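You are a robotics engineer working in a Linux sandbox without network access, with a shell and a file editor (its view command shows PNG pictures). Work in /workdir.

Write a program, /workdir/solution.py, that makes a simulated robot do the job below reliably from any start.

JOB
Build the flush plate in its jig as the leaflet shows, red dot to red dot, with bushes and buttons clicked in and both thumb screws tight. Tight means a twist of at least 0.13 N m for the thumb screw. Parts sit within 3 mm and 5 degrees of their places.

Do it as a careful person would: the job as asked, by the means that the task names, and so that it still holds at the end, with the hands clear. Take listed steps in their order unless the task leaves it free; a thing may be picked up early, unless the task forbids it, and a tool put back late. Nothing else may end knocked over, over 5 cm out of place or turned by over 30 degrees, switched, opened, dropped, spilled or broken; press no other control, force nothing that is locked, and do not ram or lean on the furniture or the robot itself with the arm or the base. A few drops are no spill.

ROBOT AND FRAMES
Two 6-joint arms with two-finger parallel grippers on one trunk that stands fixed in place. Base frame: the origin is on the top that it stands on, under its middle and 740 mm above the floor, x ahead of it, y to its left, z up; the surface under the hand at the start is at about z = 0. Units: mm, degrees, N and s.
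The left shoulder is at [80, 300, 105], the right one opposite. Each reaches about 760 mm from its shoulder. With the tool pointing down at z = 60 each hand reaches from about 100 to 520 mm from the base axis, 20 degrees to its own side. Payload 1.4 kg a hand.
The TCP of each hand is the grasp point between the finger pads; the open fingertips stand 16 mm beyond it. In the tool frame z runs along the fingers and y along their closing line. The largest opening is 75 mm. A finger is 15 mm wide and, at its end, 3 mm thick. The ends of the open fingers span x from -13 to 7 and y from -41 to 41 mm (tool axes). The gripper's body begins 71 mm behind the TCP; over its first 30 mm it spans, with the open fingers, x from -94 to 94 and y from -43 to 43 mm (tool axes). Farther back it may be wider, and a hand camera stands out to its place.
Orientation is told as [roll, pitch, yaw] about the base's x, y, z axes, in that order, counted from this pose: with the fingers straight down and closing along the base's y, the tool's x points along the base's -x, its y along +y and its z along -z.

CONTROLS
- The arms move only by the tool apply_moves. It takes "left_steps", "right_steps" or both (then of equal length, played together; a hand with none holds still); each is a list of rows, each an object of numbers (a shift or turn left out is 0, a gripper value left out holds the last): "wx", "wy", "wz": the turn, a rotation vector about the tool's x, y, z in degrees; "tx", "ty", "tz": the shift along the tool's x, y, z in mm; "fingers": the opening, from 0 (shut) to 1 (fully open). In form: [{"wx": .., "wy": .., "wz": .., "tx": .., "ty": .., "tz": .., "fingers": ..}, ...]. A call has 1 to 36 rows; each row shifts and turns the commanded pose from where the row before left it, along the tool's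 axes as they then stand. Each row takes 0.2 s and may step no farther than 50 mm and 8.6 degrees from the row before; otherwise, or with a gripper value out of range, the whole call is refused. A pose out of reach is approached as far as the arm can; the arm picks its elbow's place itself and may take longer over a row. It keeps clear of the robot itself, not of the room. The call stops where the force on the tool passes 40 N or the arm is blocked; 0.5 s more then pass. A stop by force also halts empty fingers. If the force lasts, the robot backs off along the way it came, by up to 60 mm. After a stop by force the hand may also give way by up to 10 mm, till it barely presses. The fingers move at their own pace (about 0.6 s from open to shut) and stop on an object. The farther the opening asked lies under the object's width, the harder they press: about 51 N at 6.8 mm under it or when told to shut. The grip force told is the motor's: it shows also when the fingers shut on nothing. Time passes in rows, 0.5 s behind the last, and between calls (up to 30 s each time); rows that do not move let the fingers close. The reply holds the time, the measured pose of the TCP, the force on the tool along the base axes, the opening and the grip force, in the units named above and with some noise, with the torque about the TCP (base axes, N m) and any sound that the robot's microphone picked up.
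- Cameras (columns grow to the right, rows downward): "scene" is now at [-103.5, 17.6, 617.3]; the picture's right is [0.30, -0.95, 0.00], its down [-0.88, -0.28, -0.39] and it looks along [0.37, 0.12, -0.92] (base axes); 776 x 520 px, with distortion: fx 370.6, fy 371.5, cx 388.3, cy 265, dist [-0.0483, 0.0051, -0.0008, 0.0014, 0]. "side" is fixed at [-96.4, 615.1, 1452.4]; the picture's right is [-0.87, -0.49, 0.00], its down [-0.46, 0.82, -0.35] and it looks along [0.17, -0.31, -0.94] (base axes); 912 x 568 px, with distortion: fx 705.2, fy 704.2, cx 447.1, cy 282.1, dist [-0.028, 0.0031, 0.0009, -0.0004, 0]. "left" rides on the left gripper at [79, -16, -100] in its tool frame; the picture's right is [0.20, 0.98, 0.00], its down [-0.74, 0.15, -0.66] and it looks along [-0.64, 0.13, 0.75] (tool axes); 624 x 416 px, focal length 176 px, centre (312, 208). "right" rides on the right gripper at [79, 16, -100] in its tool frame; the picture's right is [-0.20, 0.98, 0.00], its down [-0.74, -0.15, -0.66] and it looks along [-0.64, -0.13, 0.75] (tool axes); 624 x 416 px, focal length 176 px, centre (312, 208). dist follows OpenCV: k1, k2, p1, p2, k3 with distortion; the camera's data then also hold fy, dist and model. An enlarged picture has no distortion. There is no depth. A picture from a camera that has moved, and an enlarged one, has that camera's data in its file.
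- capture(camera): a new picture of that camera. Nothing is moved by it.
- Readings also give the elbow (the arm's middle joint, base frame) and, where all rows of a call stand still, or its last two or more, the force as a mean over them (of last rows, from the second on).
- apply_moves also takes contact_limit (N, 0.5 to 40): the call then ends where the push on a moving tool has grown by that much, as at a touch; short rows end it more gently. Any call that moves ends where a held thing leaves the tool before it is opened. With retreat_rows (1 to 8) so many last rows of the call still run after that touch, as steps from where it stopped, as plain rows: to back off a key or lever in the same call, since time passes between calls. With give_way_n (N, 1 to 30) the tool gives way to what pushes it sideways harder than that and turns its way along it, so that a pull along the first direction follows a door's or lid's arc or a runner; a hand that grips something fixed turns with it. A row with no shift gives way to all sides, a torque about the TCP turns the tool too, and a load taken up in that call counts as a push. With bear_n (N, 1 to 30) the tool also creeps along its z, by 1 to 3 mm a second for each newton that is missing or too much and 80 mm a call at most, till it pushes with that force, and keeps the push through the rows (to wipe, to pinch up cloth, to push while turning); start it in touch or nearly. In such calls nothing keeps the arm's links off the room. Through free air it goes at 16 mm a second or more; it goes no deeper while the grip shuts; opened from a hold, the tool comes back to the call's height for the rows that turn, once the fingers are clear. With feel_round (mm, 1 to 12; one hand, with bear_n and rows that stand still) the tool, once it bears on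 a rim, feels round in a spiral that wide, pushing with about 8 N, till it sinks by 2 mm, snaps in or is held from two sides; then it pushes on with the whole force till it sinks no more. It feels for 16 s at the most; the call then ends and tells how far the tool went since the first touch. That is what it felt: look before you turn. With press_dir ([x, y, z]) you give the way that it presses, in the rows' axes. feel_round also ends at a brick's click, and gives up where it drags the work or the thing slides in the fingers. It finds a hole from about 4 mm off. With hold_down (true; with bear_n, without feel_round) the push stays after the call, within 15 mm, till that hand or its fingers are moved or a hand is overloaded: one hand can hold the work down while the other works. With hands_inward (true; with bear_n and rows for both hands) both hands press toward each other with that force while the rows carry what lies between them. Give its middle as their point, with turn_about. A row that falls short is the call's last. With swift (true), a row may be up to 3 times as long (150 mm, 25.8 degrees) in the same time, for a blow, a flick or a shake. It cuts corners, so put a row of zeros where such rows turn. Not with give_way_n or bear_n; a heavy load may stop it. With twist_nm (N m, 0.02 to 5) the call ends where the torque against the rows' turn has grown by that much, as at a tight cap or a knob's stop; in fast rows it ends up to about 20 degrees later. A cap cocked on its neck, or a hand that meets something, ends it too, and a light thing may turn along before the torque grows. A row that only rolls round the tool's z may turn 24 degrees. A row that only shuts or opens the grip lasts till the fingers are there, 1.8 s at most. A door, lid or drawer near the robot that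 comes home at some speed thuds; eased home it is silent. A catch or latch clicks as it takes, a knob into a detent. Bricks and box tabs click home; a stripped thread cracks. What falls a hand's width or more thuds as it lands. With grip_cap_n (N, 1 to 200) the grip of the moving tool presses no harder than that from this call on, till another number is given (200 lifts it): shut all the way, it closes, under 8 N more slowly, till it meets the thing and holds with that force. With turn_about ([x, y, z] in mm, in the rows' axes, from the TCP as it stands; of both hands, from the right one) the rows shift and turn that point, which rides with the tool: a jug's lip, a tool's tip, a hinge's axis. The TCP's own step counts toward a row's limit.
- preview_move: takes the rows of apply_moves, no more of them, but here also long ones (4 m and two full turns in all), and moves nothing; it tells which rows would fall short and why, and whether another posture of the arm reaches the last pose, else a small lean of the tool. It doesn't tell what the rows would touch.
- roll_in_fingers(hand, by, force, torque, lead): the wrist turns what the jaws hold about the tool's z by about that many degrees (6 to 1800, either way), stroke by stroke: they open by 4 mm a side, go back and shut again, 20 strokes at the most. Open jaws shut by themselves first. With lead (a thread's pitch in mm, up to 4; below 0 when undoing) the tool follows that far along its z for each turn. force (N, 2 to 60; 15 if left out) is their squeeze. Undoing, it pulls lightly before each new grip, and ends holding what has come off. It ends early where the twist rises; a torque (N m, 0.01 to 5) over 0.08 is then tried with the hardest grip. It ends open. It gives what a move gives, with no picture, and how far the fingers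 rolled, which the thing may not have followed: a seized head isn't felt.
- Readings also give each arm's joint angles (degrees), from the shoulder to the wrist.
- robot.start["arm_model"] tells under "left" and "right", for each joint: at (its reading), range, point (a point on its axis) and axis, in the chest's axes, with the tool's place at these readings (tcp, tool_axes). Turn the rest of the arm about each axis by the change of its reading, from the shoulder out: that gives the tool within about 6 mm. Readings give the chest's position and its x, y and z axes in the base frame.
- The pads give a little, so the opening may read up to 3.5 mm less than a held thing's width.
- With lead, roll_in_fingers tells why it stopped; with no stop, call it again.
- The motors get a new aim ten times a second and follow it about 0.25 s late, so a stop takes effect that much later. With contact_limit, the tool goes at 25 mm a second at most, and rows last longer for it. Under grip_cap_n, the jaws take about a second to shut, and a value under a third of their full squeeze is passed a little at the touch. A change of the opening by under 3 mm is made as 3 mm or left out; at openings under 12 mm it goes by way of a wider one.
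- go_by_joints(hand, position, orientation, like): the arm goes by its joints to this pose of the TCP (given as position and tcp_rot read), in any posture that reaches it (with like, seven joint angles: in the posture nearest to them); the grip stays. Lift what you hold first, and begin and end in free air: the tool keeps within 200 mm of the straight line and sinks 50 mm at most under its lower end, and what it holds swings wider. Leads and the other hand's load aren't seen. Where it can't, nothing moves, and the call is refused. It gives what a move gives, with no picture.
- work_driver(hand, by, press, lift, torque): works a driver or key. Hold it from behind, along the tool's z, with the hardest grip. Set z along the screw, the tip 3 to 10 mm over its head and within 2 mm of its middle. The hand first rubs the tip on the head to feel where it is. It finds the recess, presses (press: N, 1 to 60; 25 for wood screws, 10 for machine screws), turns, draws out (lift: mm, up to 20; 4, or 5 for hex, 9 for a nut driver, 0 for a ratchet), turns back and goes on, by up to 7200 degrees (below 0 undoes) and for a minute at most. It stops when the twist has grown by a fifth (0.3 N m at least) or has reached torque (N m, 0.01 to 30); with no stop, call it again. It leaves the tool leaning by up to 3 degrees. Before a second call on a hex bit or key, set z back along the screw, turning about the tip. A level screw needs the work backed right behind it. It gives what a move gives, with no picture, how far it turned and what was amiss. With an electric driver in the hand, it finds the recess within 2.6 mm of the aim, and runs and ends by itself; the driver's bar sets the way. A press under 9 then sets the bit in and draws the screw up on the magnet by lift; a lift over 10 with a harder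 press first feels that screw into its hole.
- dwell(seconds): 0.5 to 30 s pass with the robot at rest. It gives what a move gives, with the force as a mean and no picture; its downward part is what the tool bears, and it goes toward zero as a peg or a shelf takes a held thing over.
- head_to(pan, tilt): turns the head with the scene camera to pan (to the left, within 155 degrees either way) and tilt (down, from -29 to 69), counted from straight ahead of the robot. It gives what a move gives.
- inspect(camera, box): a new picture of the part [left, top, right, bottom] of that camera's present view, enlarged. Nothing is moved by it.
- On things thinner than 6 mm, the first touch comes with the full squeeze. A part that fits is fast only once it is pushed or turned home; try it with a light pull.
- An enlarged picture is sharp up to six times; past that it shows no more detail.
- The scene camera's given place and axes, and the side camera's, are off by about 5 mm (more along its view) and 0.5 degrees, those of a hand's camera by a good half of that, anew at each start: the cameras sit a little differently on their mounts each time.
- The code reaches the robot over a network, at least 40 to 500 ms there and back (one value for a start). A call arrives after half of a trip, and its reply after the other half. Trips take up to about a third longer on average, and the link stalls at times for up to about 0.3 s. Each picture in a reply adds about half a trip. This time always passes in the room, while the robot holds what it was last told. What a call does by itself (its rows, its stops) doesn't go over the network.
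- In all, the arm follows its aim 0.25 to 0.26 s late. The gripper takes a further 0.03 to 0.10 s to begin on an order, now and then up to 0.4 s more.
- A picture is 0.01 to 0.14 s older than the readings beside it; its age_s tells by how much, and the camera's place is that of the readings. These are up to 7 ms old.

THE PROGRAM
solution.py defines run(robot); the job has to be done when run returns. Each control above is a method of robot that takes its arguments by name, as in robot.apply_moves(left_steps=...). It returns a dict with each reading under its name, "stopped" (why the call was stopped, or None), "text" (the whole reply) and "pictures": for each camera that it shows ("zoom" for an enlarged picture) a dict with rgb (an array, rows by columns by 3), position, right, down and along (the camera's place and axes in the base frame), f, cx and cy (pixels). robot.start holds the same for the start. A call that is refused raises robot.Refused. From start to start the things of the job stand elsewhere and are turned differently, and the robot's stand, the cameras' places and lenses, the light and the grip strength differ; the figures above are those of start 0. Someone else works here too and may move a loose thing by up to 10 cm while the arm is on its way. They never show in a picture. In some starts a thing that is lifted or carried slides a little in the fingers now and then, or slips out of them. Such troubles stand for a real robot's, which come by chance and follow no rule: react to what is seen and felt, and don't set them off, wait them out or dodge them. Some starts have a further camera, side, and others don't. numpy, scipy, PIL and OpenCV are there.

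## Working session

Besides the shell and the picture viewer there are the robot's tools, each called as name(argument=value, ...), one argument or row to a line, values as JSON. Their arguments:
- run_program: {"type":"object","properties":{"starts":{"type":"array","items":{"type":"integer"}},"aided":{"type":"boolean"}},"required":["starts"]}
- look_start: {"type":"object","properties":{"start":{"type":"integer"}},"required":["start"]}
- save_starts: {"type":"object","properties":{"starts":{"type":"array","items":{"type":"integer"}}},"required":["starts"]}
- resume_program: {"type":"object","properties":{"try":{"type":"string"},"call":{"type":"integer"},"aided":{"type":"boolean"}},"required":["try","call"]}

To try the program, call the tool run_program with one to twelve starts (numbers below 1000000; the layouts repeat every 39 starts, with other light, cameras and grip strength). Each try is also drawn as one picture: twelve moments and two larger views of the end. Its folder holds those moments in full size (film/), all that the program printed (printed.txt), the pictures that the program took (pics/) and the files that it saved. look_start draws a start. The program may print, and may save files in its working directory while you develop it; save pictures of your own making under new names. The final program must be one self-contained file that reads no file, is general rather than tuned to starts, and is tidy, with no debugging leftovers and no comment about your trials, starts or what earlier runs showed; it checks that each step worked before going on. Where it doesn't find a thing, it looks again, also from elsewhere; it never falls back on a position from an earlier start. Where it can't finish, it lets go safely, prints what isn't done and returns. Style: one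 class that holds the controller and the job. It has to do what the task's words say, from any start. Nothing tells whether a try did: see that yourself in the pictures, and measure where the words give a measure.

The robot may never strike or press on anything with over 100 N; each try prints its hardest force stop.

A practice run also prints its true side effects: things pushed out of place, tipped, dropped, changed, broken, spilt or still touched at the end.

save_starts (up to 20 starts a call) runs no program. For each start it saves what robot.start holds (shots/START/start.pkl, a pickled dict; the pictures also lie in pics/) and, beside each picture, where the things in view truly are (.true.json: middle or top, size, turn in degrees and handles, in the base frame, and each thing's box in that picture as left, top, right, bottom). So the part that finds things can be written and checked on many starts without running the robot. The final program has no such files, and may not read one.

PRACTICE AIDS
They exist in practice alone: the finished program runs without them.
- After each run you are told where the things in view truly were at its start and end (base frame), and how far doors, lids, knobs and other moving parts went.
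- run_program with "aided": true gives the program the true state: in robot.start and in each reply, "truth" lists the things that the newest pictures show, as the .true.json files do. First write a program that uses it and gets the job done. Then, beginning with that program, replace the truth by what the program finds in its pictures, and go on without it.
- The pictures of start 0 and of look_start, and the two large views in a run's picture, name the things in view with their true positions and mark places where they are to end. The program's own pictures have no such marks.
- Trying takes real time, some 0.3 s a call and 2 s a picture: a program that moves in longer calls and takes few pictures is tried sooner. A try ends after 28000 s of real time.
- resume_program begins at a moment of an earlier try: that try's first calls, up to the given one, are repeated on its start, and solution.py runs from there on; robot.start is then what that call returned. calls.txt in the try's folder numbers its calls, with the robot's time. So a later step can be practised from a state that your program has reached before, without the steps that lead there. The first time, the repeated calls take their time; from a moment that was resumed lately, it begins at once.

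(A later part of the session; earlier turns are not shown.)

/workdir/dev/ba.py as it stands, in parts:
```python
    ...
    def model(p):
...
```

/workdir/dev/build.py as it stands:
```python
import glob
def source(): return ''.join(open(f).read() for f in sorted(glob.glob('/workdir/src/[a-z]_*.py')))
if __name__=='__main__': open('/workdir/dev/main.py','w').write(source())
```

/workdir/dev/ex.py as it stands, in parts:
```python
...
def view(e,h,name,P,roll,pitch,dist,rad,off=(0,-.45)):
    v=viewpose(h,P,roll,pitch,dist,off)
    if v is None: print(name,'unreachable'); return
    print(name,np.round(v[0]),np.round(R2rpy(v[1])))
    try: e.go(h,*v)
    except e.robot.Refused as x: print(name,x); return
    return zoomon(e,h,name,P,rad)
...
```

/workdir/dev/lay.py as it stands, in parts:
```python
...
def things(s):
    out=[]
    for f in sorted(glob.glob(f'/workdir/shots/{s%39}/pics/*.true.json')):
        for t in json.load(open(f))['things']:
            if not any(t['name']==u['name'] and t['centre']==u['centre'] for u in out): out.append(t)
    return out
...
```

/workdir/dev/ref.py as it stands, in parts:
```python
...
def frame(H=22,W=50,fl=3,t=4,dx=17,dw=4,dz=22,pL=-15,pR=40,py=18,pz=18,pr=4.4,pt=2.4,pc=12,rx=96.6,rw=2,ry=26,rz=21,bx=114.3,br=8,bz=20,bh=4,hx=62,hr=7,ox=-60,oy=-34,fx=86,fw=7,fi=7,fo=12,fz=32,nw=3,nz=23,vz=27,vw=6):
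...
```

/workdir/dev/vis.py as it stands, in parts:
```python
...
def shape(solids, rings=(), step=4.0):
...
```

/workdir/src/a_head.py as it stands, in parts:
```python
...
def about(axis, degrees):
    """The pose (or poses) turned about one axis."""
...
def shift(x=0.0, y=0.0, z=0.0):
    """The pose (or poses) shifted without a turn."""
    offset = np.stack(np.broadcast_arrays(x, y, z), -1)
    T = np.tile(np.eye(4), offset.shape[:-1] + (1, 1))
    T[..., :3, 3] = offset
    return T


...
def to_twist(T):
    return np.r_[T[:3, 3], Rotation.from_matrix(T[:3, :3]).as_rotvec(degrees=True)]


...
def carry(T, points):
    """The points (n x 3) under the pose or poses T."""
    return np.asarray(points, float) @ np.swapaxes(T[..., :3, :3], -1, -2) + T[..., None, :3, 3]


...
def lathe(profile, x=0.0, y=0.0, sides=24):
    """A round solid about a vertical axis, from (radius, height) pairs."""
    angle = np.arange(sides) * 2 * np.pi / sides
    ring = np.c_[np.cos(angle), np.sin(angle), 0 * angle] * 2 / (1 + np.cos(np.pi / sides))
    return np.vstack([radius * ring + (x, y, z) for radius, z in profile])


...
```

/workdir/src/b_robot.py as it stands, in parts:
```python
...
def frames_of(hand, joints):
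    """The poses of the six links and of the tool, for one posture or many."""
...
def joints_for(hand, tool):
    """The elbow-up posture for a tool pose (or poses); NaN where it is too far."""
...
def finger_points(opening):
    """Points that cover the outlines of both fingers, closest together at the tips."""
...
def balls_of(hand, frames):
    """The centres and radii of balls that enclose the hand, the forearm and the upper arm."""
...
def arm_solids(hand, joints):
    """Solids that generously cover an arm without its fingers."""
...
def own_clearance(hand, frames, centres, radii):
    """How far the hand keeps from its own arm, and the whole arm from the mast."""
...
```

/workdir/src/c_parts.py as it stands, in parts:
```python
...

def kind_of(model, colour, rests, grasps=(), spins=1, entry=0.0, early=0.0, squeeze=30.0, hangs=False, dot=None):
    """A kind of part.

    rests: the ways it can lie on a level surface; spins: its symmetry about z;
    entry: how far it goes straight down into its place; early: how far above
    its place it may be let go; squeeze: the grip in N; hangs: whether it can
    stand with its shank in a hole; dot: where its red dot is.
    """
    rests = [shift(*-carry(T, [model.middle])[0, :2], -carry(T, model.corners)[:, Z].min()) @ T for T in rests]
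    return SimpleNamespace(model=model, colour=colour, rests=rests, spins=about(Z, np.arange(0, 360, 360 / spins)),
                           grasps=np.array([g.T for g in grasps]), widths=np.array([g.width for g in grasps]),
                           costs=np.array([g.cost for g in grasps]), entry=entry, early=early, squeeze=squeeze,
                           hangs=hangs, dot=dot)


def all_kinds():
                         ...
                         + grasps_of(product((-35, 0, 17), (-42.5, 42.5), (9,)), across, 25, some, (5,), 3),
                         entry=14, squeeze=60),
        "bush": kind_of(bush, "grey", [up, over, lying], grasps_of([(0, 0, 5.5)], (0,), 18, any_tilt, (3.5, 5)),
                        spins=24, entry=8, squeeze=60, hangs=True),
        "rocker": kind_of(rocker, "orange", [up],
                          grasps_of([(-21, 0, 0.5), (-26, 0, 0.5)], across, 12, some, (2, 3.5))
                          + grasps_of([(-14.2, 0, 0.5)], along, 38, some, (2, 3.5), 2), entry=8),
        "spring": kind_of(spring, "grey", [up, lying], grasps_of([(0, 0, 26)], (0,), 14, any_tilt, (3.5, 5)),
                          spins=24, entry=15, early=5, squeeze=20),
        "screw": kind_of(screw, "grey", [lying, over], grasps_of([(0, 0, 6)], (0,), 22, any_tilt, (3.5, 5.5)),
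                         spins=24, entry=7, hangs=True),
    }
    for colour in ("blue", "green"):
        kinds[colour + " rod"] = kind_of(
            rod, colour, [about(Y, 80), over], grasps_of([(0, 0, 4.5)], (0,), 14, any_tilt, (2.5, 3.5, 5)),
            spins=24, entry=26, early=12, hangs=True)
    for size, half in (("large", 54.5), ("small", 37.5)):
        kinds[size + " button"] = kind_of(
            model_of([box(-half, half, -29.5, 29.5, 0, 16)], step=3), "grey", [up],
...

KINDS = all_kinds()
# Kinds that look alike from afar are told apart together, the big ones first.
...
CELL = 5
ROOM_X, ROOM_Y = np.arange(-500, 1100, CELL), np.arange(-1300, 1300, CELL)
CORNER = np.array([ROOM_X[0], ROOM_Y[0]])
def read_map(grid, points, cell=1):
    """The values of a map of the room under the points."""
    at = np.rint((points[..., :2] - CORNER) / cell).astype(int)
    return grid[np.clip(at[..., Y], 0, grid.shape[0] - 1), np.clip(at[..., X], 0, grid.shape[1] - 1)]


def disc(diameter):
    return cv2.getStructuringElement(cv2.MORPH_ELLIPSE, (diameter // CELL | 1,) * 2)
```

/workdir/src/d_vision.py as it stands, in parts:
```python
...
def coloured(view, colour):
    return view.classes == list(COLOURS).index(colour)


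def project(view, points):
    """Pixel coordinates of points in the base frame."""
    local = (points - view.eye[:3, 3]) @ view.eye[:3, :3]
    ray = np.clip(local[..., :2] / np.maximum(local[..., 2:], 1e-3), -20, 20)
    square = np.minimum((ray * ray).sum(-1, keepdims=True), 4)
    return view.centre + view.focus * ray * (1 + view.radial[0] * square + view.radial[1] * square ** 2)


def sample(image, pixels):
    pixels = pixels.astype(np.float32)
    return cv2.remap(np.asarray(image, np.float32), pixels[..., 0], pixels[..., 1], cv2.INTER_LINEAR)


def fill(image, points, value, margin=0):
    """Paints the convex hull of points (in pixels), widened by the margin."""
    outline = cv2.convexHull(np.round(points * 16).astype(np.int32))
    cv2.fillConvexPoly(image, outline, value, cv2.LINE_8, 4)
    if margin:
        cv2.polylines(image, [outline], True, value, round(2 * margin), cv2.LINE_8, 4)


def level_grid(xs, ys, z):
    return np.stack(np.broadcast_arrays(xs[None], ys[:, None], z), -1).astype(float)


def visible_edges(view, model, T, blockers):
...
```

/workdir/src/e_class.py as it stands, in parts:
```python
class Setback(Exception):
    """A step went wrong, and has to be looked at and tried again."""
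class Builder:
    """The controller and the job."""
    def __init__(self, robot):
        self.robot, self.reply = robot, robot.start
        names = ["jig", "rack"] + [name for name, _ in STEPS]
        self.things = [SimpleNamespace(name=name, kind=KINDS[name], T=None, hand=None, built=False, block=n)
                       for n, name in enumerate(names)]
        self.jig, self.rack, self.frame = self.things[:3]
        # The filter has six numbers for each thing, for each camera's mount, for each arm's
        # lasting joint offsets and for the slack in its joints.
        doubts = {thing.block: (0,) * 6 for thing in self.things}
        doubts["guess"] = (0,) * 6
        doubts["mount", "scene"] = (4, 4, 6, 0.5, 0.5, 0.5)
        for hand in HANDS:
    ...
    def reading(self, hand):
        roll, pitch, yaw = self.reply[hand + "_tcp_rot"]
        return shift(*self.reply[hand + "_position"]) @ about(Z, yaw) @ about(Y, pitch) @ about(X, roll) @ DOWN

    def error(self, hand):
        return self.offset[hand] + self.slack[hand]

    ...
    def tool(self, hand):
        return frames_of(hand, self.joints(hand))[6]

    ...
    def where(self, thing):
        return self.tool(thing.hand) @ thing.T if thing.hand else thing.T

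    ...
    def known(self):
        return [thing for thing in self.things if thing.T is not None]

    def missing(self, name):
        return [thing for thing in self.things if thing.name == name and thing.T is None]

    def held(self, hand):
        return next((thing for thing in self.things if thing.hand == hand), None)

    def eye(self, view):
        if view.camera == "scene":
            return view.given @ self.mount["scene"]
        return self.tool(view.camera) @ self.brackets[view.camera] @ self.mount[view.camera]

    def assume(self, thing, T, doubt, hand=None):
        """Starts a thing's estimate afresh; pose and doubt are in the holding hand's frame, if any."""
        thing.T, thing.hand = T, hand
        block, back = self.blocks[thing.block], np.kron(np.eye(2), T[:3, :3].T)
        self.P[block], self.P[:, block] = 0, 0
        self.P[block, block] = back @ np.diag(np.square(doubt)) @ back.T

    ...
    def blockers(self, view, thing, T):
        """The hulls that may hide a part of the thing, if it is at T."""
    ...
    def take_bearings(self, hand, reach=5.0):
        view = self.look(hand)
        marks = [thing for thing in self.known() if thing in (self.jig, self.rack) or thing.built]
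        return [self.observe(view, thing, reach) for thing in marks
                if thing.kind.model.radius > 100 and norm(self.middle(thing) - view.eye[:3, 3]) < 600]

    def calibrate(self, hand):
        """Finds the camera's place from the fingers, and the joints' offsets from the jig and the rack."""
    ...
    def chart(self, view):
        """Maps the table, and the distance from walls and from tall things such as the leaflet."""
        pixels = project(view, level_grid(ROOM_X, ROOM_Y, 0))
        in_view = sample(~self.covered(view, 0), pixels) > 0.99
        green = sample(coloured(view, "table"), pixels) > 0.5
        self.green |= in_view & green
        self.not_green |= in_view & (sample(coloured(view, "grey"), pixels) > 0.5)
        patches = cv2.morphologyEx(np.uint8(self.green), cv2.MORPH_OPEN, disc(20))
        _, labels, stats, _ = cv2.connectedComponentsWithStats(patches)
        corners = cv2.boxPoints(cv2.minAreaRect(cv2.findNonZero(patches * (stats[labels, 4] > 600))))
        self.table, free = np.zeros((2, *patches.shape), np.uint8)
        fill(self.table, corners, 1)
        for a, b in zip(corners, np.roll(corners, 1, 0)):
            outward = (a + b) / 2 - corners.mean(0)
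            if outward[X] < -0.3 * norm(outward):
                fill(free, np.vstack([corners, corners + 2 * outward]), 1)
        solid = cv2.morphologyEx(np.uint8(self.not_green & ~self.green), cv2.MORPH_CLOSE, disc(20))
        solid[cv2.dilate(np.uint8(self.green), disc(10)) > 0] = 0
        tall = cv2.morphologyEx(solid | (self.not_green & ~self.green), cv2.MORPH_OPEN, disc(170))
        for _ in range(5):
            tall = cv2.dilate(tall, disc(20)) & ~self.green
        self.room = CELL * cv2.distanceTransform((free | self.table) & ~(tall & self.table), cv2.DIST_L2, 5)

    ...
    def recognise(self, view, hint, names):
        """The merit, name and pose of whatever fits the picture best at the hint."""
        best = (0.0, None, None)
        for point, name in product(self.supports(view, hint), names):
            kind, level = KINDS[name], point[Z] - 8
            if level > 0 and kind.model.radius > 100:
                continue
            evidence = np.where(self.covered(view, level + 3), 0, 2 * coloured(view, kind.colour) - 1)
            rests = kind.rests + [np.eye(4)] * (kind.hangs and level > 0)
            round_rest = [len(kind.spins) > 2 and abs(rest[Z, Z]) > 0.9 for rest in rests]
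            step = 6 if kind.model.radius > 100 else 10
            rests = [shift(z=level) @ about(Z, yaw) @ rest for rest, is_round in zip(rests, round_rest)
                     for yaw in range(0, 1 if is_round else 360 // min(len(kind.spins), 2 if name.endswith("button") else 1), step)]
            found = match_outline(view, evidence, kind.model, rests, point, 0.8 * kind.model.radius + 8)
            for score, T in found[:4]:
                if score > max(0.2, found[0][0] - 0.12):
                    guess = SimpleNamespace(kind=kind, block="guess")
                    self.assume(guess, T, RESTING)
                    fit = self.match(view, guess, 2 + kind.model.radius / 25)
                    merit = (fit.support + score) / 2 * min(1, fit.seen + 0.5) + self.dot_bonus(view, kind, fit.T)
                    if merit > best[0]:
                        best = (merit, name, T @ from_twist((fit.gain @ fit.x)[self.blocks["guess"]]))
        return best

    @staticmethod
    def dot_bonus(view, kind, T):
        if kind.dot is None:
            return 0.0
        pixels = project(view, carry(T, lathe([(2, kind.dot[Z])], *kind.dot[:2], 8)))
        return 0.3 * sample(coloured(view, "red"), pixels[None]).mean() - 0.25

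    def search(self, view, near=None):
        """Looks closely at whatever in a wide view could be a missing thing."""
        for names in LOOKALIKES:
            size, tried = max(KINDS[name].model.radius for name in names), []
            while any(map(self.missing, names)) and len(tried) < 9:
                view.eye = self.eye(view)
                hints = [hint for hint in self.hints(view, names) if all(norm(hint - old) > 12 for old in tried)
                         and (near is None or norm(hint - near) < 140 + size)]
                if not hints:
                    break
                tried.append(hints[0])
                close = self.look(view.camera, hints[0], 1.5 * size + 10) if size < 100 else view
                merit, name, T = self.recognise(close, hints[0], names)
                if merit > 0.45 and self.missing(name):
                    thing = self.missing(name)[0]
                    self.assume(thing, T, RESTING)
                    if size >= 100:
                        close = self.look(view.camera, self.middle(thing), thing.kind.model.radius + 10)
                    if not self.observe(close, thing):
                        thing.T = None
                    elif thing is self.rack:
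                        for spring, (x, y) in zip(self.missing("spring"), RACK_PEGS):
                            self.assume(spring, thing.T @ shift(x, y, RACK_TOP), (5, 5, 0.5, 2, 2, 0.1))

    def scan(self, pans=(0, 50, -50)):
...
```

```bash
cd /workdir/src; python3 - <<'E'
s=open('c_parts.py').read()
s=s.replace('''def kind_of(model, colour, rests, grasps=(), spins=1, entry=0.0, early=0.0, squeeze=30.0, hangs=False, dot=None):''','''def kind_of(model, colour, rests, grasps=(), spins=1, entry=0, early=0, squeeze=30, support=0.45, hangs=False,
            dot=None):''')
s=s.replace('''    its place it may be let go; squeeze: the grip in N; hangs: whether it can
    stand with its shank in a hole; dot: where its red dot is.''','''    its place it may be let go; squeeze: the grip in N; support: the share of
    its edges that a picture of it shows at least; hangs: whether it can stand
    with its shank in a hole; dot: where its red dot is.''')
s=s.replace("hangs=hangs, dot=dot)\n","support=support, hangs=hangs, dot=dot)\n")
s=s.replace("spins=24, entry=7, hangs=True)","spins=24, entry=7, support=0.35, hangs=True)").replace("early=5, squeeze=20)","early=5, squeeze=20, support=0.35)")
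s=s.replace('''KINDS = all_kinds()''','''def rests_of(kind, step, hanging=False):
    """The poses in which a part can stand at the origin, turned in steps of so many degrees."""
    poses = []
    for rest in kind.rests + [np.eye(4)] * hanging:
        period = 360 / len(kind.spins) if abs(rest[Z, Z]) > 0.9 else 360
        poses += list(about(Z, np.arange(0, period if period > 90 else 1, step)) @ rest)
    return poses


def resting(kind, sideways=50.0, turn=30.0):
    """The doubt of a part's pose on a level surface."""
    tilt = np.degrees(0.4 / kind.model.radius)
    return sideways, sideways, 0.3, tilt, tilt, turn


KINDS = all_kinds()''')
s+='''SLACK = (0.1, 0.1, 0.12, 0.2, 0.2, 0.2)
PICTURE_NOISE = (0.12, 0.12, 0.12, 0.05, 0.05, 0.05)
FOLDED = np.array([0, -35, 120, 70, 0, 0], float)


'''
open('c_parts.py','w').write(s)
s=open('e_class.py').read()
a=s.index("            rests = kind.rests + [np.eye"); b=s.index("            found = match_outline")
s=s[:a]+"            rests = shift(z=level) @ rests_of(kind, 6 if kind.model.radius > 100 else 10, kind.hangs and level > 0)\n"+s[b:]
s=s.replace("self.assume(guess, T, RESTING)","self.assume(guess, T, resting(kind))").replace("self.assume(thing, T, RESTING)","self.assume(thing, T, resting(thing.kind))")
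s=s.replace("(5, 5, 0.5, 2, 2, 0.1))","resting(spring.kind, 6, 0.1))")
s=s.replace("if thing in (self.jig, self.rack) or thing.built]",'if thing.name in ("jig", "rack") or thing.built]')
s=s.replace('''        solid = cv2.morphologyEx(np.uint8(self.not_green & ~self.green), cv2.MORPH_CLOSE, disc(20))
        solid[cv2.dilate(np.uint8(self.green), disc(10)) > 0] = 0
        tall = cv2.morphologyEx(solid | (self.not_green & ~self.green), cv2.MORPH_OPEN, disc(170))
        for _ in range(5):
            tall = cv2.dilate(tall, disc(20)) & ~self.green
''','''        solid = np.uint8(self.not_green & (patches == 0))
        for thing in self.known():
            fill(solid, (self.where(thing) @ np.eye(4) @ np.c_[thing.kind.model.corners, np.ones(len(thing.kind.model.corners))].T).T[:, :2] / CELL - CORNER / CELL, 0, 4)
        tall = cv2.morphologyEx(solid, cv2.MORPH_OPEN, disc(190))
        for _ in range(6):
            tall = cv2.dilate(tall, disc(20)) & solid
''').replace("(self.where(thing) @ np.eye(4) @ np.c_[thing.kind.model.corners, np.ones(len(thing.kind.model.corners))].T).T[:, :2] / CELL - CORNER / CELL","(carry(self.where(thing), thing.kind.model.corners)[:, :2] - CORNER) / CELL")
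s=s.replace('''self.not_green |= in_view & (sample(coloured(view, "grey"), pixels) > 0.5)''','''self.not_green |= in_view & ~green''')
open('e_class.py','w').write(s)
E
cat > f_move.py <<'E'
    # Planning

    def map_heights(self, skip=None):
        """Height maps of the robot's feet and the things at rest, widened by several margins."""
        solids = [lathe([(50, 0), (50, 30)], sides=12)]
        solids += [solid for hand in HANDS for solid in arm_solids(hand, FOLDED)[:2]]
        solids += [carry(thing.T, solid) for thing in self.known() if not thing.hand and thing is not skip
                   for solid in thing.kind.model.solids]
        self.heights = {margin: np.zeros(np.multiply(self.green.shape, CELL), np.uint8) for margin in (1, 3, 10, 20)}
        for solid in sorted(solids, key=lambda solid: solid[:, Z].max()):
            for margin, grid in self.heights.items():
                fill(grid, solid[:, :2] - CORNER, max(0, round(solid[:, Z].max())), margin)

    def headroom(self, points, margin):
        return (points[..., Z] - read_map(self.heights[margin], points)).min(-1)

    def hand_points(self, hand, opening):
        """Points that cover the hand and what it holds, in the tool's frame."""
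        thing = self.held(hand)
        load = [carry(thing.T, thing.kind.model.edges[::7, :3])] if thing else []
        return np.vstack([finger_points(opening)[::2], self.bodies[hand], *load])

    def clearance(self, hand, frames, other_joints):
        """How far an arm keeps from the robot itself, from the other arm and from tall things."""
        centres, radii = balls_of(hand, frames)
        others, sizes = balls_of(OTHER[hand], frames_of(OTHER[hand], other_joints))
        apart = (norm(centres[..., None, :] - others, axis=-1) - sizes).min(-1) - 20
        beside = np.minimum(apart, read_map(self.room, centres, CELL) - 8) - radii
        return np.minimum(beside.min(-1), own_clearance(hand, frames, centres, radii))

    def spare(self, hand, joints):
        """How many degrees a posture keeps from the joints' ends."""
        read = joints - self.offset[hand]
        return np.nan_to_num(np.minimum(read - LIMITS[:, 0], LIMITS[:, 1] - read).min(-1), nan=-99)

    def rate(self, hand, poses, opening, rise):
        """A cost for each tool pose; infinite where it cannot be reached, or left by rising straight."""
        cost = np.full(len(poses), np.inf)
        joints = joints_for(hand, np.stack([poses, shift(z=rise) @ poses]))
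        spare = self.spare(hand, joints).min(0)
        live = np.flatnonzero(spare > 2)
        if len(live) == 0:
            return cost
        clear = self.clearance(hand, frames_of(hand, joints[0, live]), self.rest[OTHER[hand]])
        fingers, body = carry(poses[live], finger_points(opening)), carry(poses[live], self.bodies[hand])
        tight, easy, over = self.headroom(fingers, 1), self.headroom(fingers, 3), self.headroom(body, 10)
        tilt, lean = 1 + poses[live, Z, Z], np.abs(poses[live, Z, Y])
        total = (3 * np.exp((2 - spare[live]) / 4) + 3 * np.exp(-np.maximum(clear, -10) / 8) + 2 * tilt + 8 * lean
                 + np.exp(1 - np.maximum(tight, 0)) + 1.5 * (easy < 1) + np.exp((5 - np.maximum(over, 0)) / 8))
        cost[live] = np.where((clear > -5) & (tight > 0.8) & (over > 5), total, np.inf)
        return cost

    def rate_grasps(self, hand, kind, T, rise, gap, wanted=True):
        """The cost of each of a kind's grasps, by spin, for a part at T."""
        poses = T @ kind.spins[:, None] @ kind.grasps
        cost = np.full(poses.shape[:2], np.inf)
        level = (poses[..., Z, Z] < -0.5) & (np.abs(poses[..., Z, Y]) < 0.3) & wanted
        for width in np.unique(kind.widths):
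            some = level & (kind.widths == width)
            cost[some] = self.rate(hand, poses[some], width + 2 * gap, rise)
        return cost

    def rise_for(self, thing):
        """How far a thing has to go straight up to be free of its surroundings."""
        points = carry(thing.T, thing.kind.model.corners)
        self.map_heights(thing)
        return max(6.0, 3 - self.headroom(points, 1))

    def resting_places(self, thing, hands):
        """Free places on the table, in every attitude, that are handy for these arms."""
        spots = level_grid(ROOM_X[::6], ROOM_Y[::6], 0).reshape(-1, 3)
        handy = sum(((norm(spots - BASE[hand] * (1, 1, 0), axis=1) - 300) / 120) ** 2 for hand in hands) / len(hands)
        handy += norm(spots - thing.T[:3, 3], axis=1) / 800 + 0.2 * self.random.random(len(spots))
        inside = cv2.erode(self.table, disc(50)) & (self.room > 50)
        spots = spots[np.argsort(handy)[:400]]
        places = []
        for rest in rests_of(thing.kind, 30):
            corners = carry(rest, thing.kind.model.corners)
            points = np.vstack([corners[::3], carry(rest, thing.kind.model.edges[::4, :3])]) + spots[:, None]
            margin = 10 if thing.kind.model.radius > 100 else 20
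            free = (read_map(self.heights[margin], points) == 0) & (read_map(inside, points, CELL) > 0)
            chosen = []
            for spot in spots[free.all(1)]:
                if len(chosen) < 3 and all(norm(spot - other) > 90 for other in chosen):
                    chosen.append(spot)
            places += [(n, shift(*spot) @ rest) for n, spot in enumerate(chosen)]
        return [place for _, place in sorted(places, key=lambda entry: entry[0])]

    def plan(self, thing, goal):
        """The hand and grasp to take a thing with, and a place to put it on the way if one grasp will not do."""
        kind, rise = thing.kind, self.rise_for(thing)
        puts = {hand: np.min([0.08 * early + self.rate_grasps(hand, kind, shift(z=early) @ goal,
                                                              kind.entry + 4 - early, 3).min(0)
                              for early in {0, kind.early / 2, kind.early}], 0) for hand in HANDS}
        self.map_heights()
        picks = {}
        for hand in HANDS:
            cost = self.rate_grasps(hand, kind, thing.T, rise, 4) + kind.costs
            poses = thing.T @ kind.spins[:, None] @ kind.grasps
            cost += np.nan_to_num(np.abs(joints_for(hand, poses) - self.joints(hand)).max(-1)) / 300
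            picks[hand] = cost + thing.failures * self.random.random(cost.shape)

        def leg(hand, arrival, stop, rest):
            cost = picks[hand] + arrival
            spin, grasp = np.unravel_index(cost.argmin(), cost.shape)
            return SimpleNamespace(cost=cost.min() + rest, hand=hand, grasp=kind.spins[spin] @ kind.grasps[grasp],
                                   width=kind.widths[grasp], rise=rise, stop=stop)

        best = min((leg(hand, puts[hand], None, 0) for hand in HANDS), key=lambda plan: plan.cost)
        self.map_heights(thing)
        for first, second in product(HANDS, repeat=2):
            least = picks[first].min() + (puts[second] + kind.costs).min() + DETOUR + 1
            places = self.resting_places(thing, {first, second}) if least < best.cost else []
            for place in places:
                if least + 1 > best.cost:
                    break
                arrival = self.rate_grasps(first, kind, place, 6, 4, np.isfinite(picks[first].min(0))).min(0)
                if (picks[first] + arrival).min() < np.inf:
                    again = self.rate_grasps(second, kind, place, 6, 4, np.isfinite(puts[second])).min(0)
                    rest = (again + kind.costs + puts[second]).min() + DETOUR
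                    best = min(best, leg(first, arrival, place, rest), key=lambda plan: plan.cost)
        if best.cost == np.inf:
            raise Setback(f"no grasp takes the {thing.name} to its place")
        return best

    def stair(self, hand, T, low, high):
        """Postures that rise over a tool pose: straight if the arm can, else leaning outward."""
        heights = np.linspace(low, high, int(abs(high - low) / 6) + 2)[:, None]
        swing = np.degrees(np.arctan2(*(T[:2, 3] - BASE[hand][:2])[::-1]))
        leans = about(Z, swing) @ about(Y, -np.arange(0, 50, 1.0)) @ about(Z, -swing)
        joints = joints_for(hand, shift(*T[:2, 3], T[Z, 3] + heights) @ leans @ shift(*-T[:3, 3]) @ T)
        spare = np.minimum(self.spare(hand, joints), 1.5)
        if spare.max(1).min() < -6:
            raise Setback("the arm cannot get there")
        return list(joints[np.arange(len(joints)), spare.argmax(1)])

    def safe_height(self, hand, T, least):
        """How far over a tool pose the hand can travel."""
        self.map_heights()
        opening = self.opening(hand) if self.held(hand) else FULL_OPENING
        return min(max(least, 14 - self.headroom(carry(T, self.hand_points(hand, opening)), 20)), 110)

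    def viewpoint(self, hand, point, roll=0.0):
        """A clear posture from which the hand's camera has a good view of the point."""
        swing = np.degrees(np.arctan2(*(point - BASE[hand])[1::-1]))
        joints = np.array([(swing + aside, lean, bend, pitch + 180 - lean - bend, 0, roll) for aside, lean, bend, pitch
                           in product(range(-45, 46, 15), range(-45, 61, 15), range(40, 151, 10), range(-50, 11, 10))])
        joints = joints[self.spare(hand, joints) > 4]
        frames = frames_of(hand, joints)
        eyes = frames[6] @ self.brackets[hand]
        ray = point - eyes[:, :3, 3]
        distance = norm(ray, axis=1)
        ahead = (ray * eyes[:, :3, Z]).sum(1) / distance + 0.4 * (ray * eyes[:, :3, Y]).sum(1) / -distance
        cost = np.abs(distance - 240) / 200 + ray[:, Z] / distance - 2 * ahead
        cost[(frames[6][:, Z, 3] < 115) | (self.clearance(hand, frames, self.joints(OTHER[hand])) < 15)] = np.inf
        if cost.min() == np.inf:
            raise Setback(f"the {hand} arm finds no place to look from")
        return joints[cost.argmin()]

    # Moving

    def follow(self, hand, waypoints, opening=None, pace=1.0, **options):
        """Moves through the postures; returns why it was stopped, if it was."""
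        corners = np.array([self.joints(hand), *waypoints])
        path = np.vstack([np.linspace(a, b, int(np.abs(b - a).max()) + 2) for a, b in zip(corners, corners[1:])])
        poses = frames_of(hand, path - self.error(hand))[6]
        steps = inv(poses[:-1]) @ poses[1:]
        turns = np.degrees(Rotation.from_matrix(steps[:, :3, :3]).magnitude())
        along = np.r_[0, np.cumsum(np.maximum(norm(steps[:, :3, 3], axis=1) / 42, turns / 7.8))] / pace
        count = int(along[-1]) + (3 if along[-1] > 1 else 1)
        speed = np.minimum(np.minimum(np.arange(count), np.arange(count)[::-1]) * 0.34 + 0.33, 1)
        marks = np.cumsum(speed) / speed.sum() * along[-1]
        path = np.stack([np.interp(marks, along, column) for column in path.T], 1)
        poses = np.vstack([self.reading(hand)[None], frames_of(hand, path - self.error(hand))[6]])
        return self.send(hand, [to_twist(step) for step in inv(poses[:-1]) @ poses[1:]], opening, **options)

    def send(self, hand, twists, opening=None, **options):
        rows = [dict(zip(("tx", "ty", "tz", "wx", "wy", "wz"), map(float, twist))) for twist in twists]
        if opening is not None:
            rows[0]["fingers"] = float(min(opening / FULL_OPENING, 1))
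        for first in range(0, len(rows), 36):
            self.reply = self.robot.apply_moves(**{hand + "_steps": rows[first:first + 36]}, **options)
            if self.reply["stopped"]:
                break
        return self.reply["stopped"]

    def grip(self, hand, opening, **options):
        self.send(hand, [np.zeros(6)], opening, **options)

    def move(self, hand, waypoints, opening=None, pace=1.0):
        """Moves through free air, and makes sure that the hand has arrived."""
        stopped = self.follow(hand, waypoints, opening, pace)
        miss = norm(self.tool(hand)[:3, 3] - frames_of(hand, waypoints[-1])[6][:3, 3])
        if stopped or miss > 20:
            raise Setback(stopped or f"the {hand} arm falls short")

    def settle(self, hand, T, within=0.4):
        """Nudges the tool against the joints' friction until it stands at T."""
        for _ in range(4):
            miss = to_twist(inv(self.tool(hand)) @ T)
            if norm(miss[:3]) < within and norm(miss[3:]) < 2 * within:
                return
            self.move(hand, self.stair(hand, T, 0, 0)[:1])

    def shortfall(self, hand, corners, points):
        """By how much a path through these postures comes too near to anything."""
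        path = np.vstack([np.linspace(a, b, int(np.abs(b - a).max() / 3) + 2) for a, b in zip(corners, corners[1:])])
        frames = frames_of(hand, path)
        gaps = np.stack([self.clearance(hand, frames, self.joints(OTHER[hand])),
                         self.headroom(carry(frames[6], points), 20) - 4])
        gone = np.r_[0, np.cumsum(np.abs(np.diff(path, axis=0)).max(1))]
        wanted = np.minimum(gaps[:, :1] + 0.3 * gone, gaps[:, -1:] + 0.3 * (gone[-1] - gone))
        return (np.minimum(wanted - 4, 8) - gaps).max()

    def travel(self, hand, goal, opening=None):
        """Goes from one posture in free air to another, by a detour if need be."""
        self.map_heights()
        start = self.joints(hand)
        points = self.hand_points(hand, opening or self.opening(hand))
        routes = [[start, goal]]
        for n in range(80):
            shares = np.sort(self.random.random(1 + n % 2))
            vias = [start + share * (goal - start) for share in shares]
            for via in vias:
                pull = min(1, 0.2 + n / 30) * self.random.random()
                raised = self.random.uniform((-45, 60, 50, -20), (20, 125, 84, 20))
                via[1:5] += pull * (raised - via[1:5])
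                via[[0, 5]] = np.clip(via[[0, 5]] + self.random.normal(size=2) * (n / 6, n / 2), -112, 112)
            routes.append([start, *vias, goal])
        best, least = None, np.inf
        for route in routes:
            shortfall = self.shortfall(hand, route, points)
            if shortfall < least:
                best, least = route, shortfall
            if least <= 0:
                break
        if least > 12:
            raise Setback(f"the {hand} arm finds no clear path")
        self.move(hand, best[1:], opening)

    def withdraw(self, hand, least=45.0):
        """Rises to where the hand can travel."""
        T = self.tool(hand)
        self.move(hand, self.stair(hand, T, 0, self.safe_height(hand, T, least)), pace=0.6)

    def folded(self, hand, outward):
        """The clear folded posture that points nearest to so many degrees outward."""
        joints = FOLDED + np.outer(SIDE[hand] * np.arange(-70, 101, 5), np.eye(6)[0])
        clear = self.clearance(hand, frames_of(hand, joints), FOLDED)
        return joints[np.argmin(np.abs(SIDE[hand] * joints[:, 0] - outward) + 5 * np.maximum(25 - clear, 0))]

    def park(self, hand):
        if np.abs(self.joints(hand) - self.rest[hand]).max() > 8:
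            self.travel(hand, self.rest[hand])

E
cat > g_job.py <<'E'
    # The job

    def survey(self):
        """Finds the table and the things on it, with the arms first as they stand and then out of the way."""
        self.scan()
        for hand in HANDS:
            self.rest[hand] = self.folded(hand, 65)
            self.park(hand)
        self.scan()
E
cat > /workdir/dev/hooks.py <<'E'
import sys, os, pickle, time, traceback, functools, json
sys.path.insert(0,'/workdir/dev')
import build, types
M=types.ModuleType('main'); sys.modules['main']=M
SRC=build.source(); open('main_src.py','w').write(SRC); exec(compile(SRC,os.path.abspath('main_src.py'),'exec'),M.__dict__)
from main import *
cv2.setNumThreads(1)
np.set_printoptions(precision=1,suppress=True,linewidth=200)
LOG=open('log.txt','w'); N=dict(calls=0,pic=0); CUR=[None]
def log(*a):
    b=CUR[0]; print(f"[{N['calls']:4d} {b.reply['clock'] if b else 0:6.1f}]",*a,file=LOG,flush=True)
class Spy:
    def __init__(s,robot): s._r=robot; s.start=robot.start; s.Refused=robot.Refused
    def __getattr__(s,k):
        f=getattr(s._r,k)
        def g(**kw):
            N['calls']+=1; r=f(**kw)
            if 'truth' in r: N['truth']=r['truth']
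            if k not in('capture','inspect','head_to'):
                h=kw.get('hand') or('left' if 'left_steps' in kw else 'right')
                extra={a:b for a,b in r.items() if a not in s.start and a not in('truth',)}
                opts={a:b for a,b in kw.items() if not a.endswith('_steps') and a!='hand'}
                rows=kw.get(h+'_steps',[])
                log(' ',k[:5],h[0],len(rows),opts or '',f"f={rows[0]['fingers']*75:.0f}" if rows and 'fingers' in rows[0] else '','->',np.array(r[h+'_position']),'F',np.array(r[h+'_force']),'w',r[h+'_grip_width'],r[h+'_grip_force'],r['stopped'] or '',extra or '')
            return r
        return g
_view_of=M.view_of
def view_of2(pic,cam,cast):
    v=_view_of(pic,cam,cast); N['pic']+=1; v.n=N['calls']; v.im=pic['rgb'][:,:,::-1].copy(); return v
M.view_of=view_of2
def overlay(view,model,T,colour,blk=()):
    for u in project(view,carry(T,visible_edges(view,model,T,blk)[:,:3])): cv2.circle(view.im,tuple(np.round(u*16).astype(int)),14,colour,-1,cv2.LINE_AA,4)
    os.makedirs('o',exist_ok=True); cv2.imwrite(f'o/{view.n:04d}.jpg',view.im,[1,92])
def short(T): 
    return f"{T[:3,3]} tilt {np.degrees(np.arccos(np.clip(T[2,2],-1,1))):.1f} yaw {np.degrees(np.arctan2(T[1,0],T[0,0])) if abs(T[2,2])>.7 else np.degrees(np.arctan2(T[1,2],T[0,2])):.1f}"
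def wrap(name):
    def deco(post):
        f=getattr(Builder,name)
        @functools.wraps(f)
        def g(self,*a,**k): return post(f,self,*a,**k)
        setattr(Builder,name,g)
    return deco
@wrap('__init__')
def _(f,self,robot): CUR[0]=None; f(self,robot); CUR[0]=self
@wrap('match')
def _(f,self,view,thing,*a,**k):
    if not hasattr(thing,'hand'): thing.hand=None
    r=f(self,view,thing,*a,**k); N['fit']=r; r.eye=view.eye.copy(); return r
@wrap('observe')
def _(f,self,view,thing,*a,**k):
    r=f(self,view,thing,*a,**k); fit=N['fit']; view.eye=fit.eye
    overlay(view,thing.kind.model,fit.T,(255,255,0) if r else (0,0,255),self.blockers(view,thing,fit.T)); view.eye=self.eye(view)
    log('see',view.camera[0],thing.name,'held' if thing.hand else '','OK' if r else 'NO',f'sup {fit.support:.2f} seen {fit.seen:.2f} chi {fit.x@fit.x:.1f} d',fit.x@fit.basis,short(self.where(thing)))
    return r
@wrap('recognise')
def _(f,self,view,hint,names):
    r=f(self,view,hint,names); log('recognise',view.n,hint[:2],names[0],'->',f'{r[0]:.2f}',r[1],short(r[2]) if r[1] else ''); return r
@wrap('plan')
def _(f,self,thing,goal):
    t=time.process_time(); p=f(self,thing,goal); T=thing.T@p.grasp
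    log('PLAN',thing.name,short(thing.T),p.hand,f'cost {p.cost:.1f} rise {p.rise:.0f} w {p.width} q',joints_for(p.hand,T),'tilt',round(np.degrees(np.arccos(-T[2,2]))),'via '+short(p.stop) if p.stop is not None else '',f'{time.process_time()-t:.1f}s'); return p
def dump(b,name):
    d={k:v for k,v in b.__dict__.items() if k not in('robot','heights','reply','things','jig','rack','frame','lenses')}
    d['things']=[{k:v for k,v in t.__dict__.items() if k!='kind'} for t in b.things]
    d['lenses']={c:SimpleNamespace(**{k:x for k,x in v.__dict__.items() if k not in('tone','classes','im')}) for c,v in b.lenses.items()}
    d['reply']={k:v for k,v in b.reply.items() if k not in('pictures','arm_model')}
    import gzip; pickle.dump(d,gzip.open(name,'wb',1))
def restore(b,name):
    import gzip; d=pickle.load(gzip.open(name))
    for t,e in zip(b.things,d.pop('things')): t.__dict__.update(e)
    b.__dict__.update(d)
def maps(b,name):
    b.map_heights(); h=b.heights[1][::5,::5]
    im=np.dstack([b.not_green*90+(b.room<1)*80,b.green*110+b.table*40,np.clip(h*5.,0,255)+(h>0)*60]).clip(0,255).astype(np.uint8)
    cv2.imwrite(name,im.transpose(1,0,2)[::-1,::-1])
def blank(start=0):
    st=pickle.load(open(f'/workdir/shots/{start}/start.pkl','rb'))
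    return Builder(SimpleNamespace(start=st))
E
python3 - <<'E'
s=open('/workdir/src/e_class.py').read()
s=s.replace("hand=None, built=False, block=n)","hand=None, built=False, block=n,\n                                       failures=0)")
open('/workdir/src/e_class.py','w').write(s)
s=open('/workdir/src/c_parts.py').read()
s=s.replace("FOLDED =","DETOUR = 2.5\nFOLDED =")
open('/workdir/src/c_parts.py','w').write(s)
E
cat > /workdir/solution.py <<'E'
import os; os.environ['OPENBLAS_NUM_THREADS']='1'; os.environ['OMP_NUM_THREADS']='1'
import sys; sys.path.insert(0,'/workdir/dev')
from hooks import *
def run(robot):
    b=Builder(Spy(robot))
    try:
        b.survey()
        dump(b,'survey.pkl'); maps(b,'maps.png')
        for h in HANDS:
            b.calibrate(h); log(h,b.offset[h],to_twist(b.mount[h])); b.park(h)
        dump(b,'cal.pkl')
    except Exception: print(traceback.format_exc()[-900:])
    print('missing',[t.name for t in b.things if t.T is None],'cpu',round(time.process_time()))
E
mkdir -p /workdir/tmp; cd /workdir/tmp; cat > t.py <<'E'
import sys; sys.path.insert(0,'/workdir/dev')
from hooks import *
t=time.time(); b=blank(6); print(time.time()-t)
v=b.lenses['scene']; v.eye=b.eye(v); b.look=lambda *a: v
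b.chart(v); print(time.time()-t); b.search(v); print(time.time()-t); maps(b,'/workdir/v/a.png')
E
time python3 t.py; cat log.txt | cut -c1-170
```

```text
0.1474008560180664
0.17062664031982422
[   0    0.0] recognise 0 [305.  85.] jig -> 0.68 jig [302.1  85.   -0. ] tilt 0.0 yaw -90.0
[   0    0.0] see s jig  OK sup 0.86 seen 1.00 chi 0.2 d [ 0.1  2.3 -0.5  0.2 -0.   0. ] [302.2  85.   -0. ] tilt 0.0 yaw -90.0
[   0    0.0] recognise 0 [ 275. -270.] jig -> 0.87 rack [ 270.6 -234.4   -0. ] tilt 0.0 yaw -90.1
[   0    0.0] see s rack  OK sup 0.87 seen 0.97 chi 0.2 d [ 0.2  1.5 -0.2  0.1 -0.  -0. ] [ 270.6 -234.5   -0. ] tilt 0.1 yaw -90.1
[   0    0.0] recognise 0 [125. 590.] frame -> 0.54 large button [112.3 591.7  -0. ] tilt 0.3 yaw 35.7
[   0    0.0] see s large button  OK sup 0.47 seen 1.00 chi 1.7 d [-0.6 -2.6 -2.9 -0.4  0.3  0.1] [112.3 591.3  -0.1] tilt 0.5 yaw 35.7
[   0    0.0] recognise 0 [160. 525.] frame -> 0.53 large button [146.2 549.7  -0. ] tilt 0.5 yaw 36.1
[   0    0.0] recognise 0 [500.  55.] frame -> 0.85 large button [491.9  56.4   0. ] tilt 0.2 yaw 88.3
[   0    0.0] recognise 0 [435. 370.] frame -> 0.56 large button [459.  364.2   0. ] tilt 0.4 yaw 153.7Traceback (most recent call last):
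  File "/workdir/tmp/t.py", line 5, in <module>
    b.chart(v); print(time.time()-t); b.search(v); print(time.time()-t); maps(b,'/workdir/v/a.png')
                                      ~~~~~~~~^^^
  File "/workdir/tmp/main_src.py", line 946, in search
    merit, name, T = self.recognise(close, hints[0], names)
                     ~~~~~~~~~~~~~~^^^^^^^^^^^^^^^^^^^^^^^^
  File "/workdir/dev/hooks.py", line 40, in g
    def g(self,*a,**k): return post(f,self,*a,**k)
                               ~~~~^^^^^^^^^^^^^^^
  File "/workdir/dev/hooks.py", line 57, in _
    r=f(self,view,hint,names); log('recognise',view.n,hint[:2],names[0],'->',f'{r[0]:.2f}',r[1],short(r[2]) if r[1] else ''); return r
  File "/workdir/tmp/main_src.py", line 915, in recognise
    rests = shift(z=level) @ rests_of(kind, 6 if kind.model.radius > 100 else 10, kind.hangs and level > 0)
                             ~~~~~~~~^^^^^^^^^^^^^^^^^^^^^^^^^^^^^^^^^^^^^^^^^^^^^^^^^^^^^^^^^^^^^^^^^^^^^^
  File "/workdir/tmp/main_src.py", line 384, in rests_of
    for rest in kind.rests + [np.eye(4)] * hanging:
                             ~~~~~~~~~~~~^~~~~~~~~
TypeError: can't multiply sequence by non-int of type 'numpy.bool'

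real	0m3.968s
user	0m6.750s
sys	0m0.200s
```

```bash
cd /workdir/src; python3 - <<'E'
s=open('c_parts.py').read()
s=s.replace("kind.rests + [np.eye(4)] * hanging:","kind.rests + ([np.eye(4)] if hanging else []):")
open('c_parts.py','w').write(s)
s=open('e_class.py').read()
s=s.replace("if merit > 0.45 and self.missing(name):","if merit > (0.66 if size > 100 else 0.45) and self.missing(name):")
open('e_class.py','w').write(s)
E
cd /workdir/tmp; time python3 t.py; cat log.txt | cut -c15-150; wc -l ../src/*
```

```text
0.15995573997497559
0.18624496459960938
7.5521559715271
recognise 0 [305.  85.] jig -> 0.68 jig [302.1  85.   -0. ] tilt 0.0 yaw -90.0
see s jig  OK sup 0.86 seen 1.00 chi 0.2 d [ 0.1  2.3 -0.5  0.2 -0.   0. ] [302.2  85.   -0. ] tilt 0.0 yaw -90.0
recognise 0 [ 275. -270.] jig -> 0.87 rack [ 270.6 -234.4   -0. ] tilt 0.0 yaw -90.1
see s rack  OK sup 0.87 seen 0.97 chi 0.2 d [ 0.2  1.5 -0.2  0.1 -0.  -0. ] [ 270.6 -234.5   -0. ] tilt 0.1 yaw -90.1
recognise 0 [125. 590.] frame -> 0.54 large button [112.3 591.7  -0. ] tilt 0.3 yaw 35.7
recognise 0 [165. 530.] frame -> 0.53 large button [112.3 591.7  -0. ] tilt 0.3 yaw 35.7
recognise 0 [500.  55.] frame -> 0.85 large button [492.4  54.5  -0. ] tilt 0.2 yaw 88.6
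see s large button  OK sup 0.87 seen 1.00 chi 0.3 d [ 0.1 -1.4  0.2 -0.3 -0.   0. ] [492.7  54.5  -0. ] tilt 0.4 yaw 88.6
recognise 0 [435. 365.] frame -> 0.56 large button [458.  361.9   0. ] tilt 0.4 yaw 153.9
recognise 0 [ 426. -402.] bush -> 0.62 screw [ 410.5 -393.4   11. ] tilt 90.1 yaw -12.5
see s screw  OK sup 0.71 seen 1.00 chi 0.0 d [-0.   0.  -0.1 -0.   0.1  0. ] [ 410.5 -393.4   11. ] tilt 90.3 yaw -12.5
recognise 0 [458. 156.] bush -> 0.73 bush [453.8 154.7   8. ] tilt 0.4 yaw -0.4
see s bush  OK sup 0.67 seen 0.98 chi 0.1 d [-0.7 -0.3 -0.3  0.3 -0.4 -4.5] [453.1 154.6   8. ] tilt 0.3 yaw -4.9
recognise 0 [ 472. -220.] bush -> 0.74 bush [ 467.5 -218.6    8. ] tilt 1.8 yaw -3.6
see s bush  OK sup 0.73 seen 0.99 chi 0.3 d [ 1.5 -0.6 -0.3 -0.5  0.7  1.9] [ 469.2 -219.4    8. ] tilt 1.9 yaw -1.7
recognise 0 [326. -96.] bush -> 0.70 bush [325.3 -94.6   8. ] tilt 1.0 yaw -20.6
recognise 0 [520. 356.] bush -> 0.34 spring [497.8 369.9   7. ] tilt 91.1 yaw -12.8
recognise 0 [464. 450.] bush -> 0.34 screw [451.6 428.1  11.1] tilt 89.3 yaw -137.2
recognise 0 [138. 464.] bush -> 0.43 spring [138.4 460.9   7. ] tilt 90.0 yaw 126.6
recognise 0 [404. 358.] bush -> 0.47 spring [424.4 342.2   7. ] tilt 90.9 yaw 132.3
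recognise 0 [134. 640.] bush -> 0.46 spring [109.8 627.4   7. ] tilt 90.6 yaw 36.9
recognise 0 [ 132. -238.] rocker -> 0.69 rocker [ 133.2 -248.     4.5] tilt 1.3 yaw -82.0
see s rocker  OK sup 0.73 seen 1.00 chi 1.3 d [ 0.3  0.9 -0.2  1.2 -0.5  0. ] [ 133.3 -248.     4.5] tilt 2.6 yaw -82.1
recognise 0 [ 506. -378.] rocker -> 0.00 None 
recognise 0 [426.  26.] blue rod -> 0.69 blue rod [422.9  25.    7. ] tilt 79.5 yaw 9.4
see s blue rod  OK sup 0.72 seen 1.00 chi 0.2 d [-0.1 -0.   0.3 -0.  -0.5 -0.1] [422.9  25.    7. ] tilt 79.0 yaw 9.4
recognise 0 [ 102. -126.] green rod -> 0.74 green rod [ 103.2 -126.2    7. ] tilt 81.2 yaw -129.6
see s green rod  OK sup 0.74 seen 1.00 chi 0.8 d [-0.  -0.  -0.2 -0.3  1.1  0. ] [ 103.2 -126.2    7. ] tilt 82.2 yaw -129.2
  148 ../src/a_head.py
  114 ../src/b_robot.py
  169 ../src/c_parts.py
  186 ../src/d_vision.py
  350 ../src/e_class.py
  255 ../src/f_move.py
    9 ../src/g_job.py
 1231 total
real	0m7.997s
user	0m13.834s
sys	0m0.319s
```

View /workdir/v/a.png

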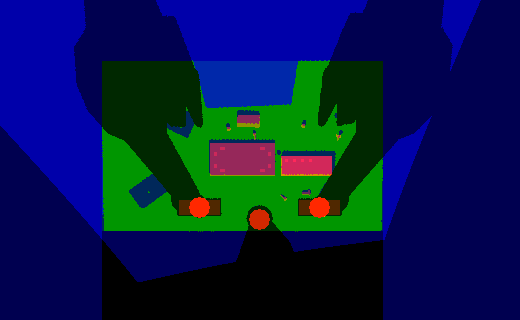

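```bash
cd /workdir/src; python3 - <<'E'
s=open('e_class.py').read()
a=s.index("    @staticmethod\n    def dot_bonus"); b=s.index("    def search(")
s=s[:a]+'''    @staticmethod
    def lacks_dot(view, kind, T):
        """From 0, if the kind has no red dot or it shows where it should, to 1."""
        if kind.dot is None:
            return 0.0
        tones = sample(view.tone, project(view, carry(T, lathe([(2, kind.dot[Z])], *kind.dot[:2], 8)))[None])[0]
        return np.clip((0.85 - (tones[:, 1] / (tones[:, 0] + 12)).max()) / 0.3, 0, 1)

'''+s[b:]
s=s.replace("+ self.dot_bonus(view, kind, fit.T)","- 0.35 * self.lacks_dot(view, kind, fit.T)")
open('e_class.py','w').write(s)
E
cd /workdir/tmp; python3 t.py; head -3 log.txt | cut -c15-150
```

```text
0.15238547325134277
0.17620301246643066
7.686561584472656
recognise 0 [305.  85.] jig -> 0.89 jig [302.1  85.   -0. ] tilt 0.0 yaw -90.0
see s jig  OK sup 0.86 seen 1.00 chi 0.2 d [ 0.1  2.3 -0.5  0.2 -0.   0. ] [302.2  85.   -0. ] tilt 0.0 yaw -90.0
recognise 0 [ 275. -270.] jig -> 0.87 rack [ 270.6 -234.4   -0. ] tilt 0.0 yaw -90.1
```

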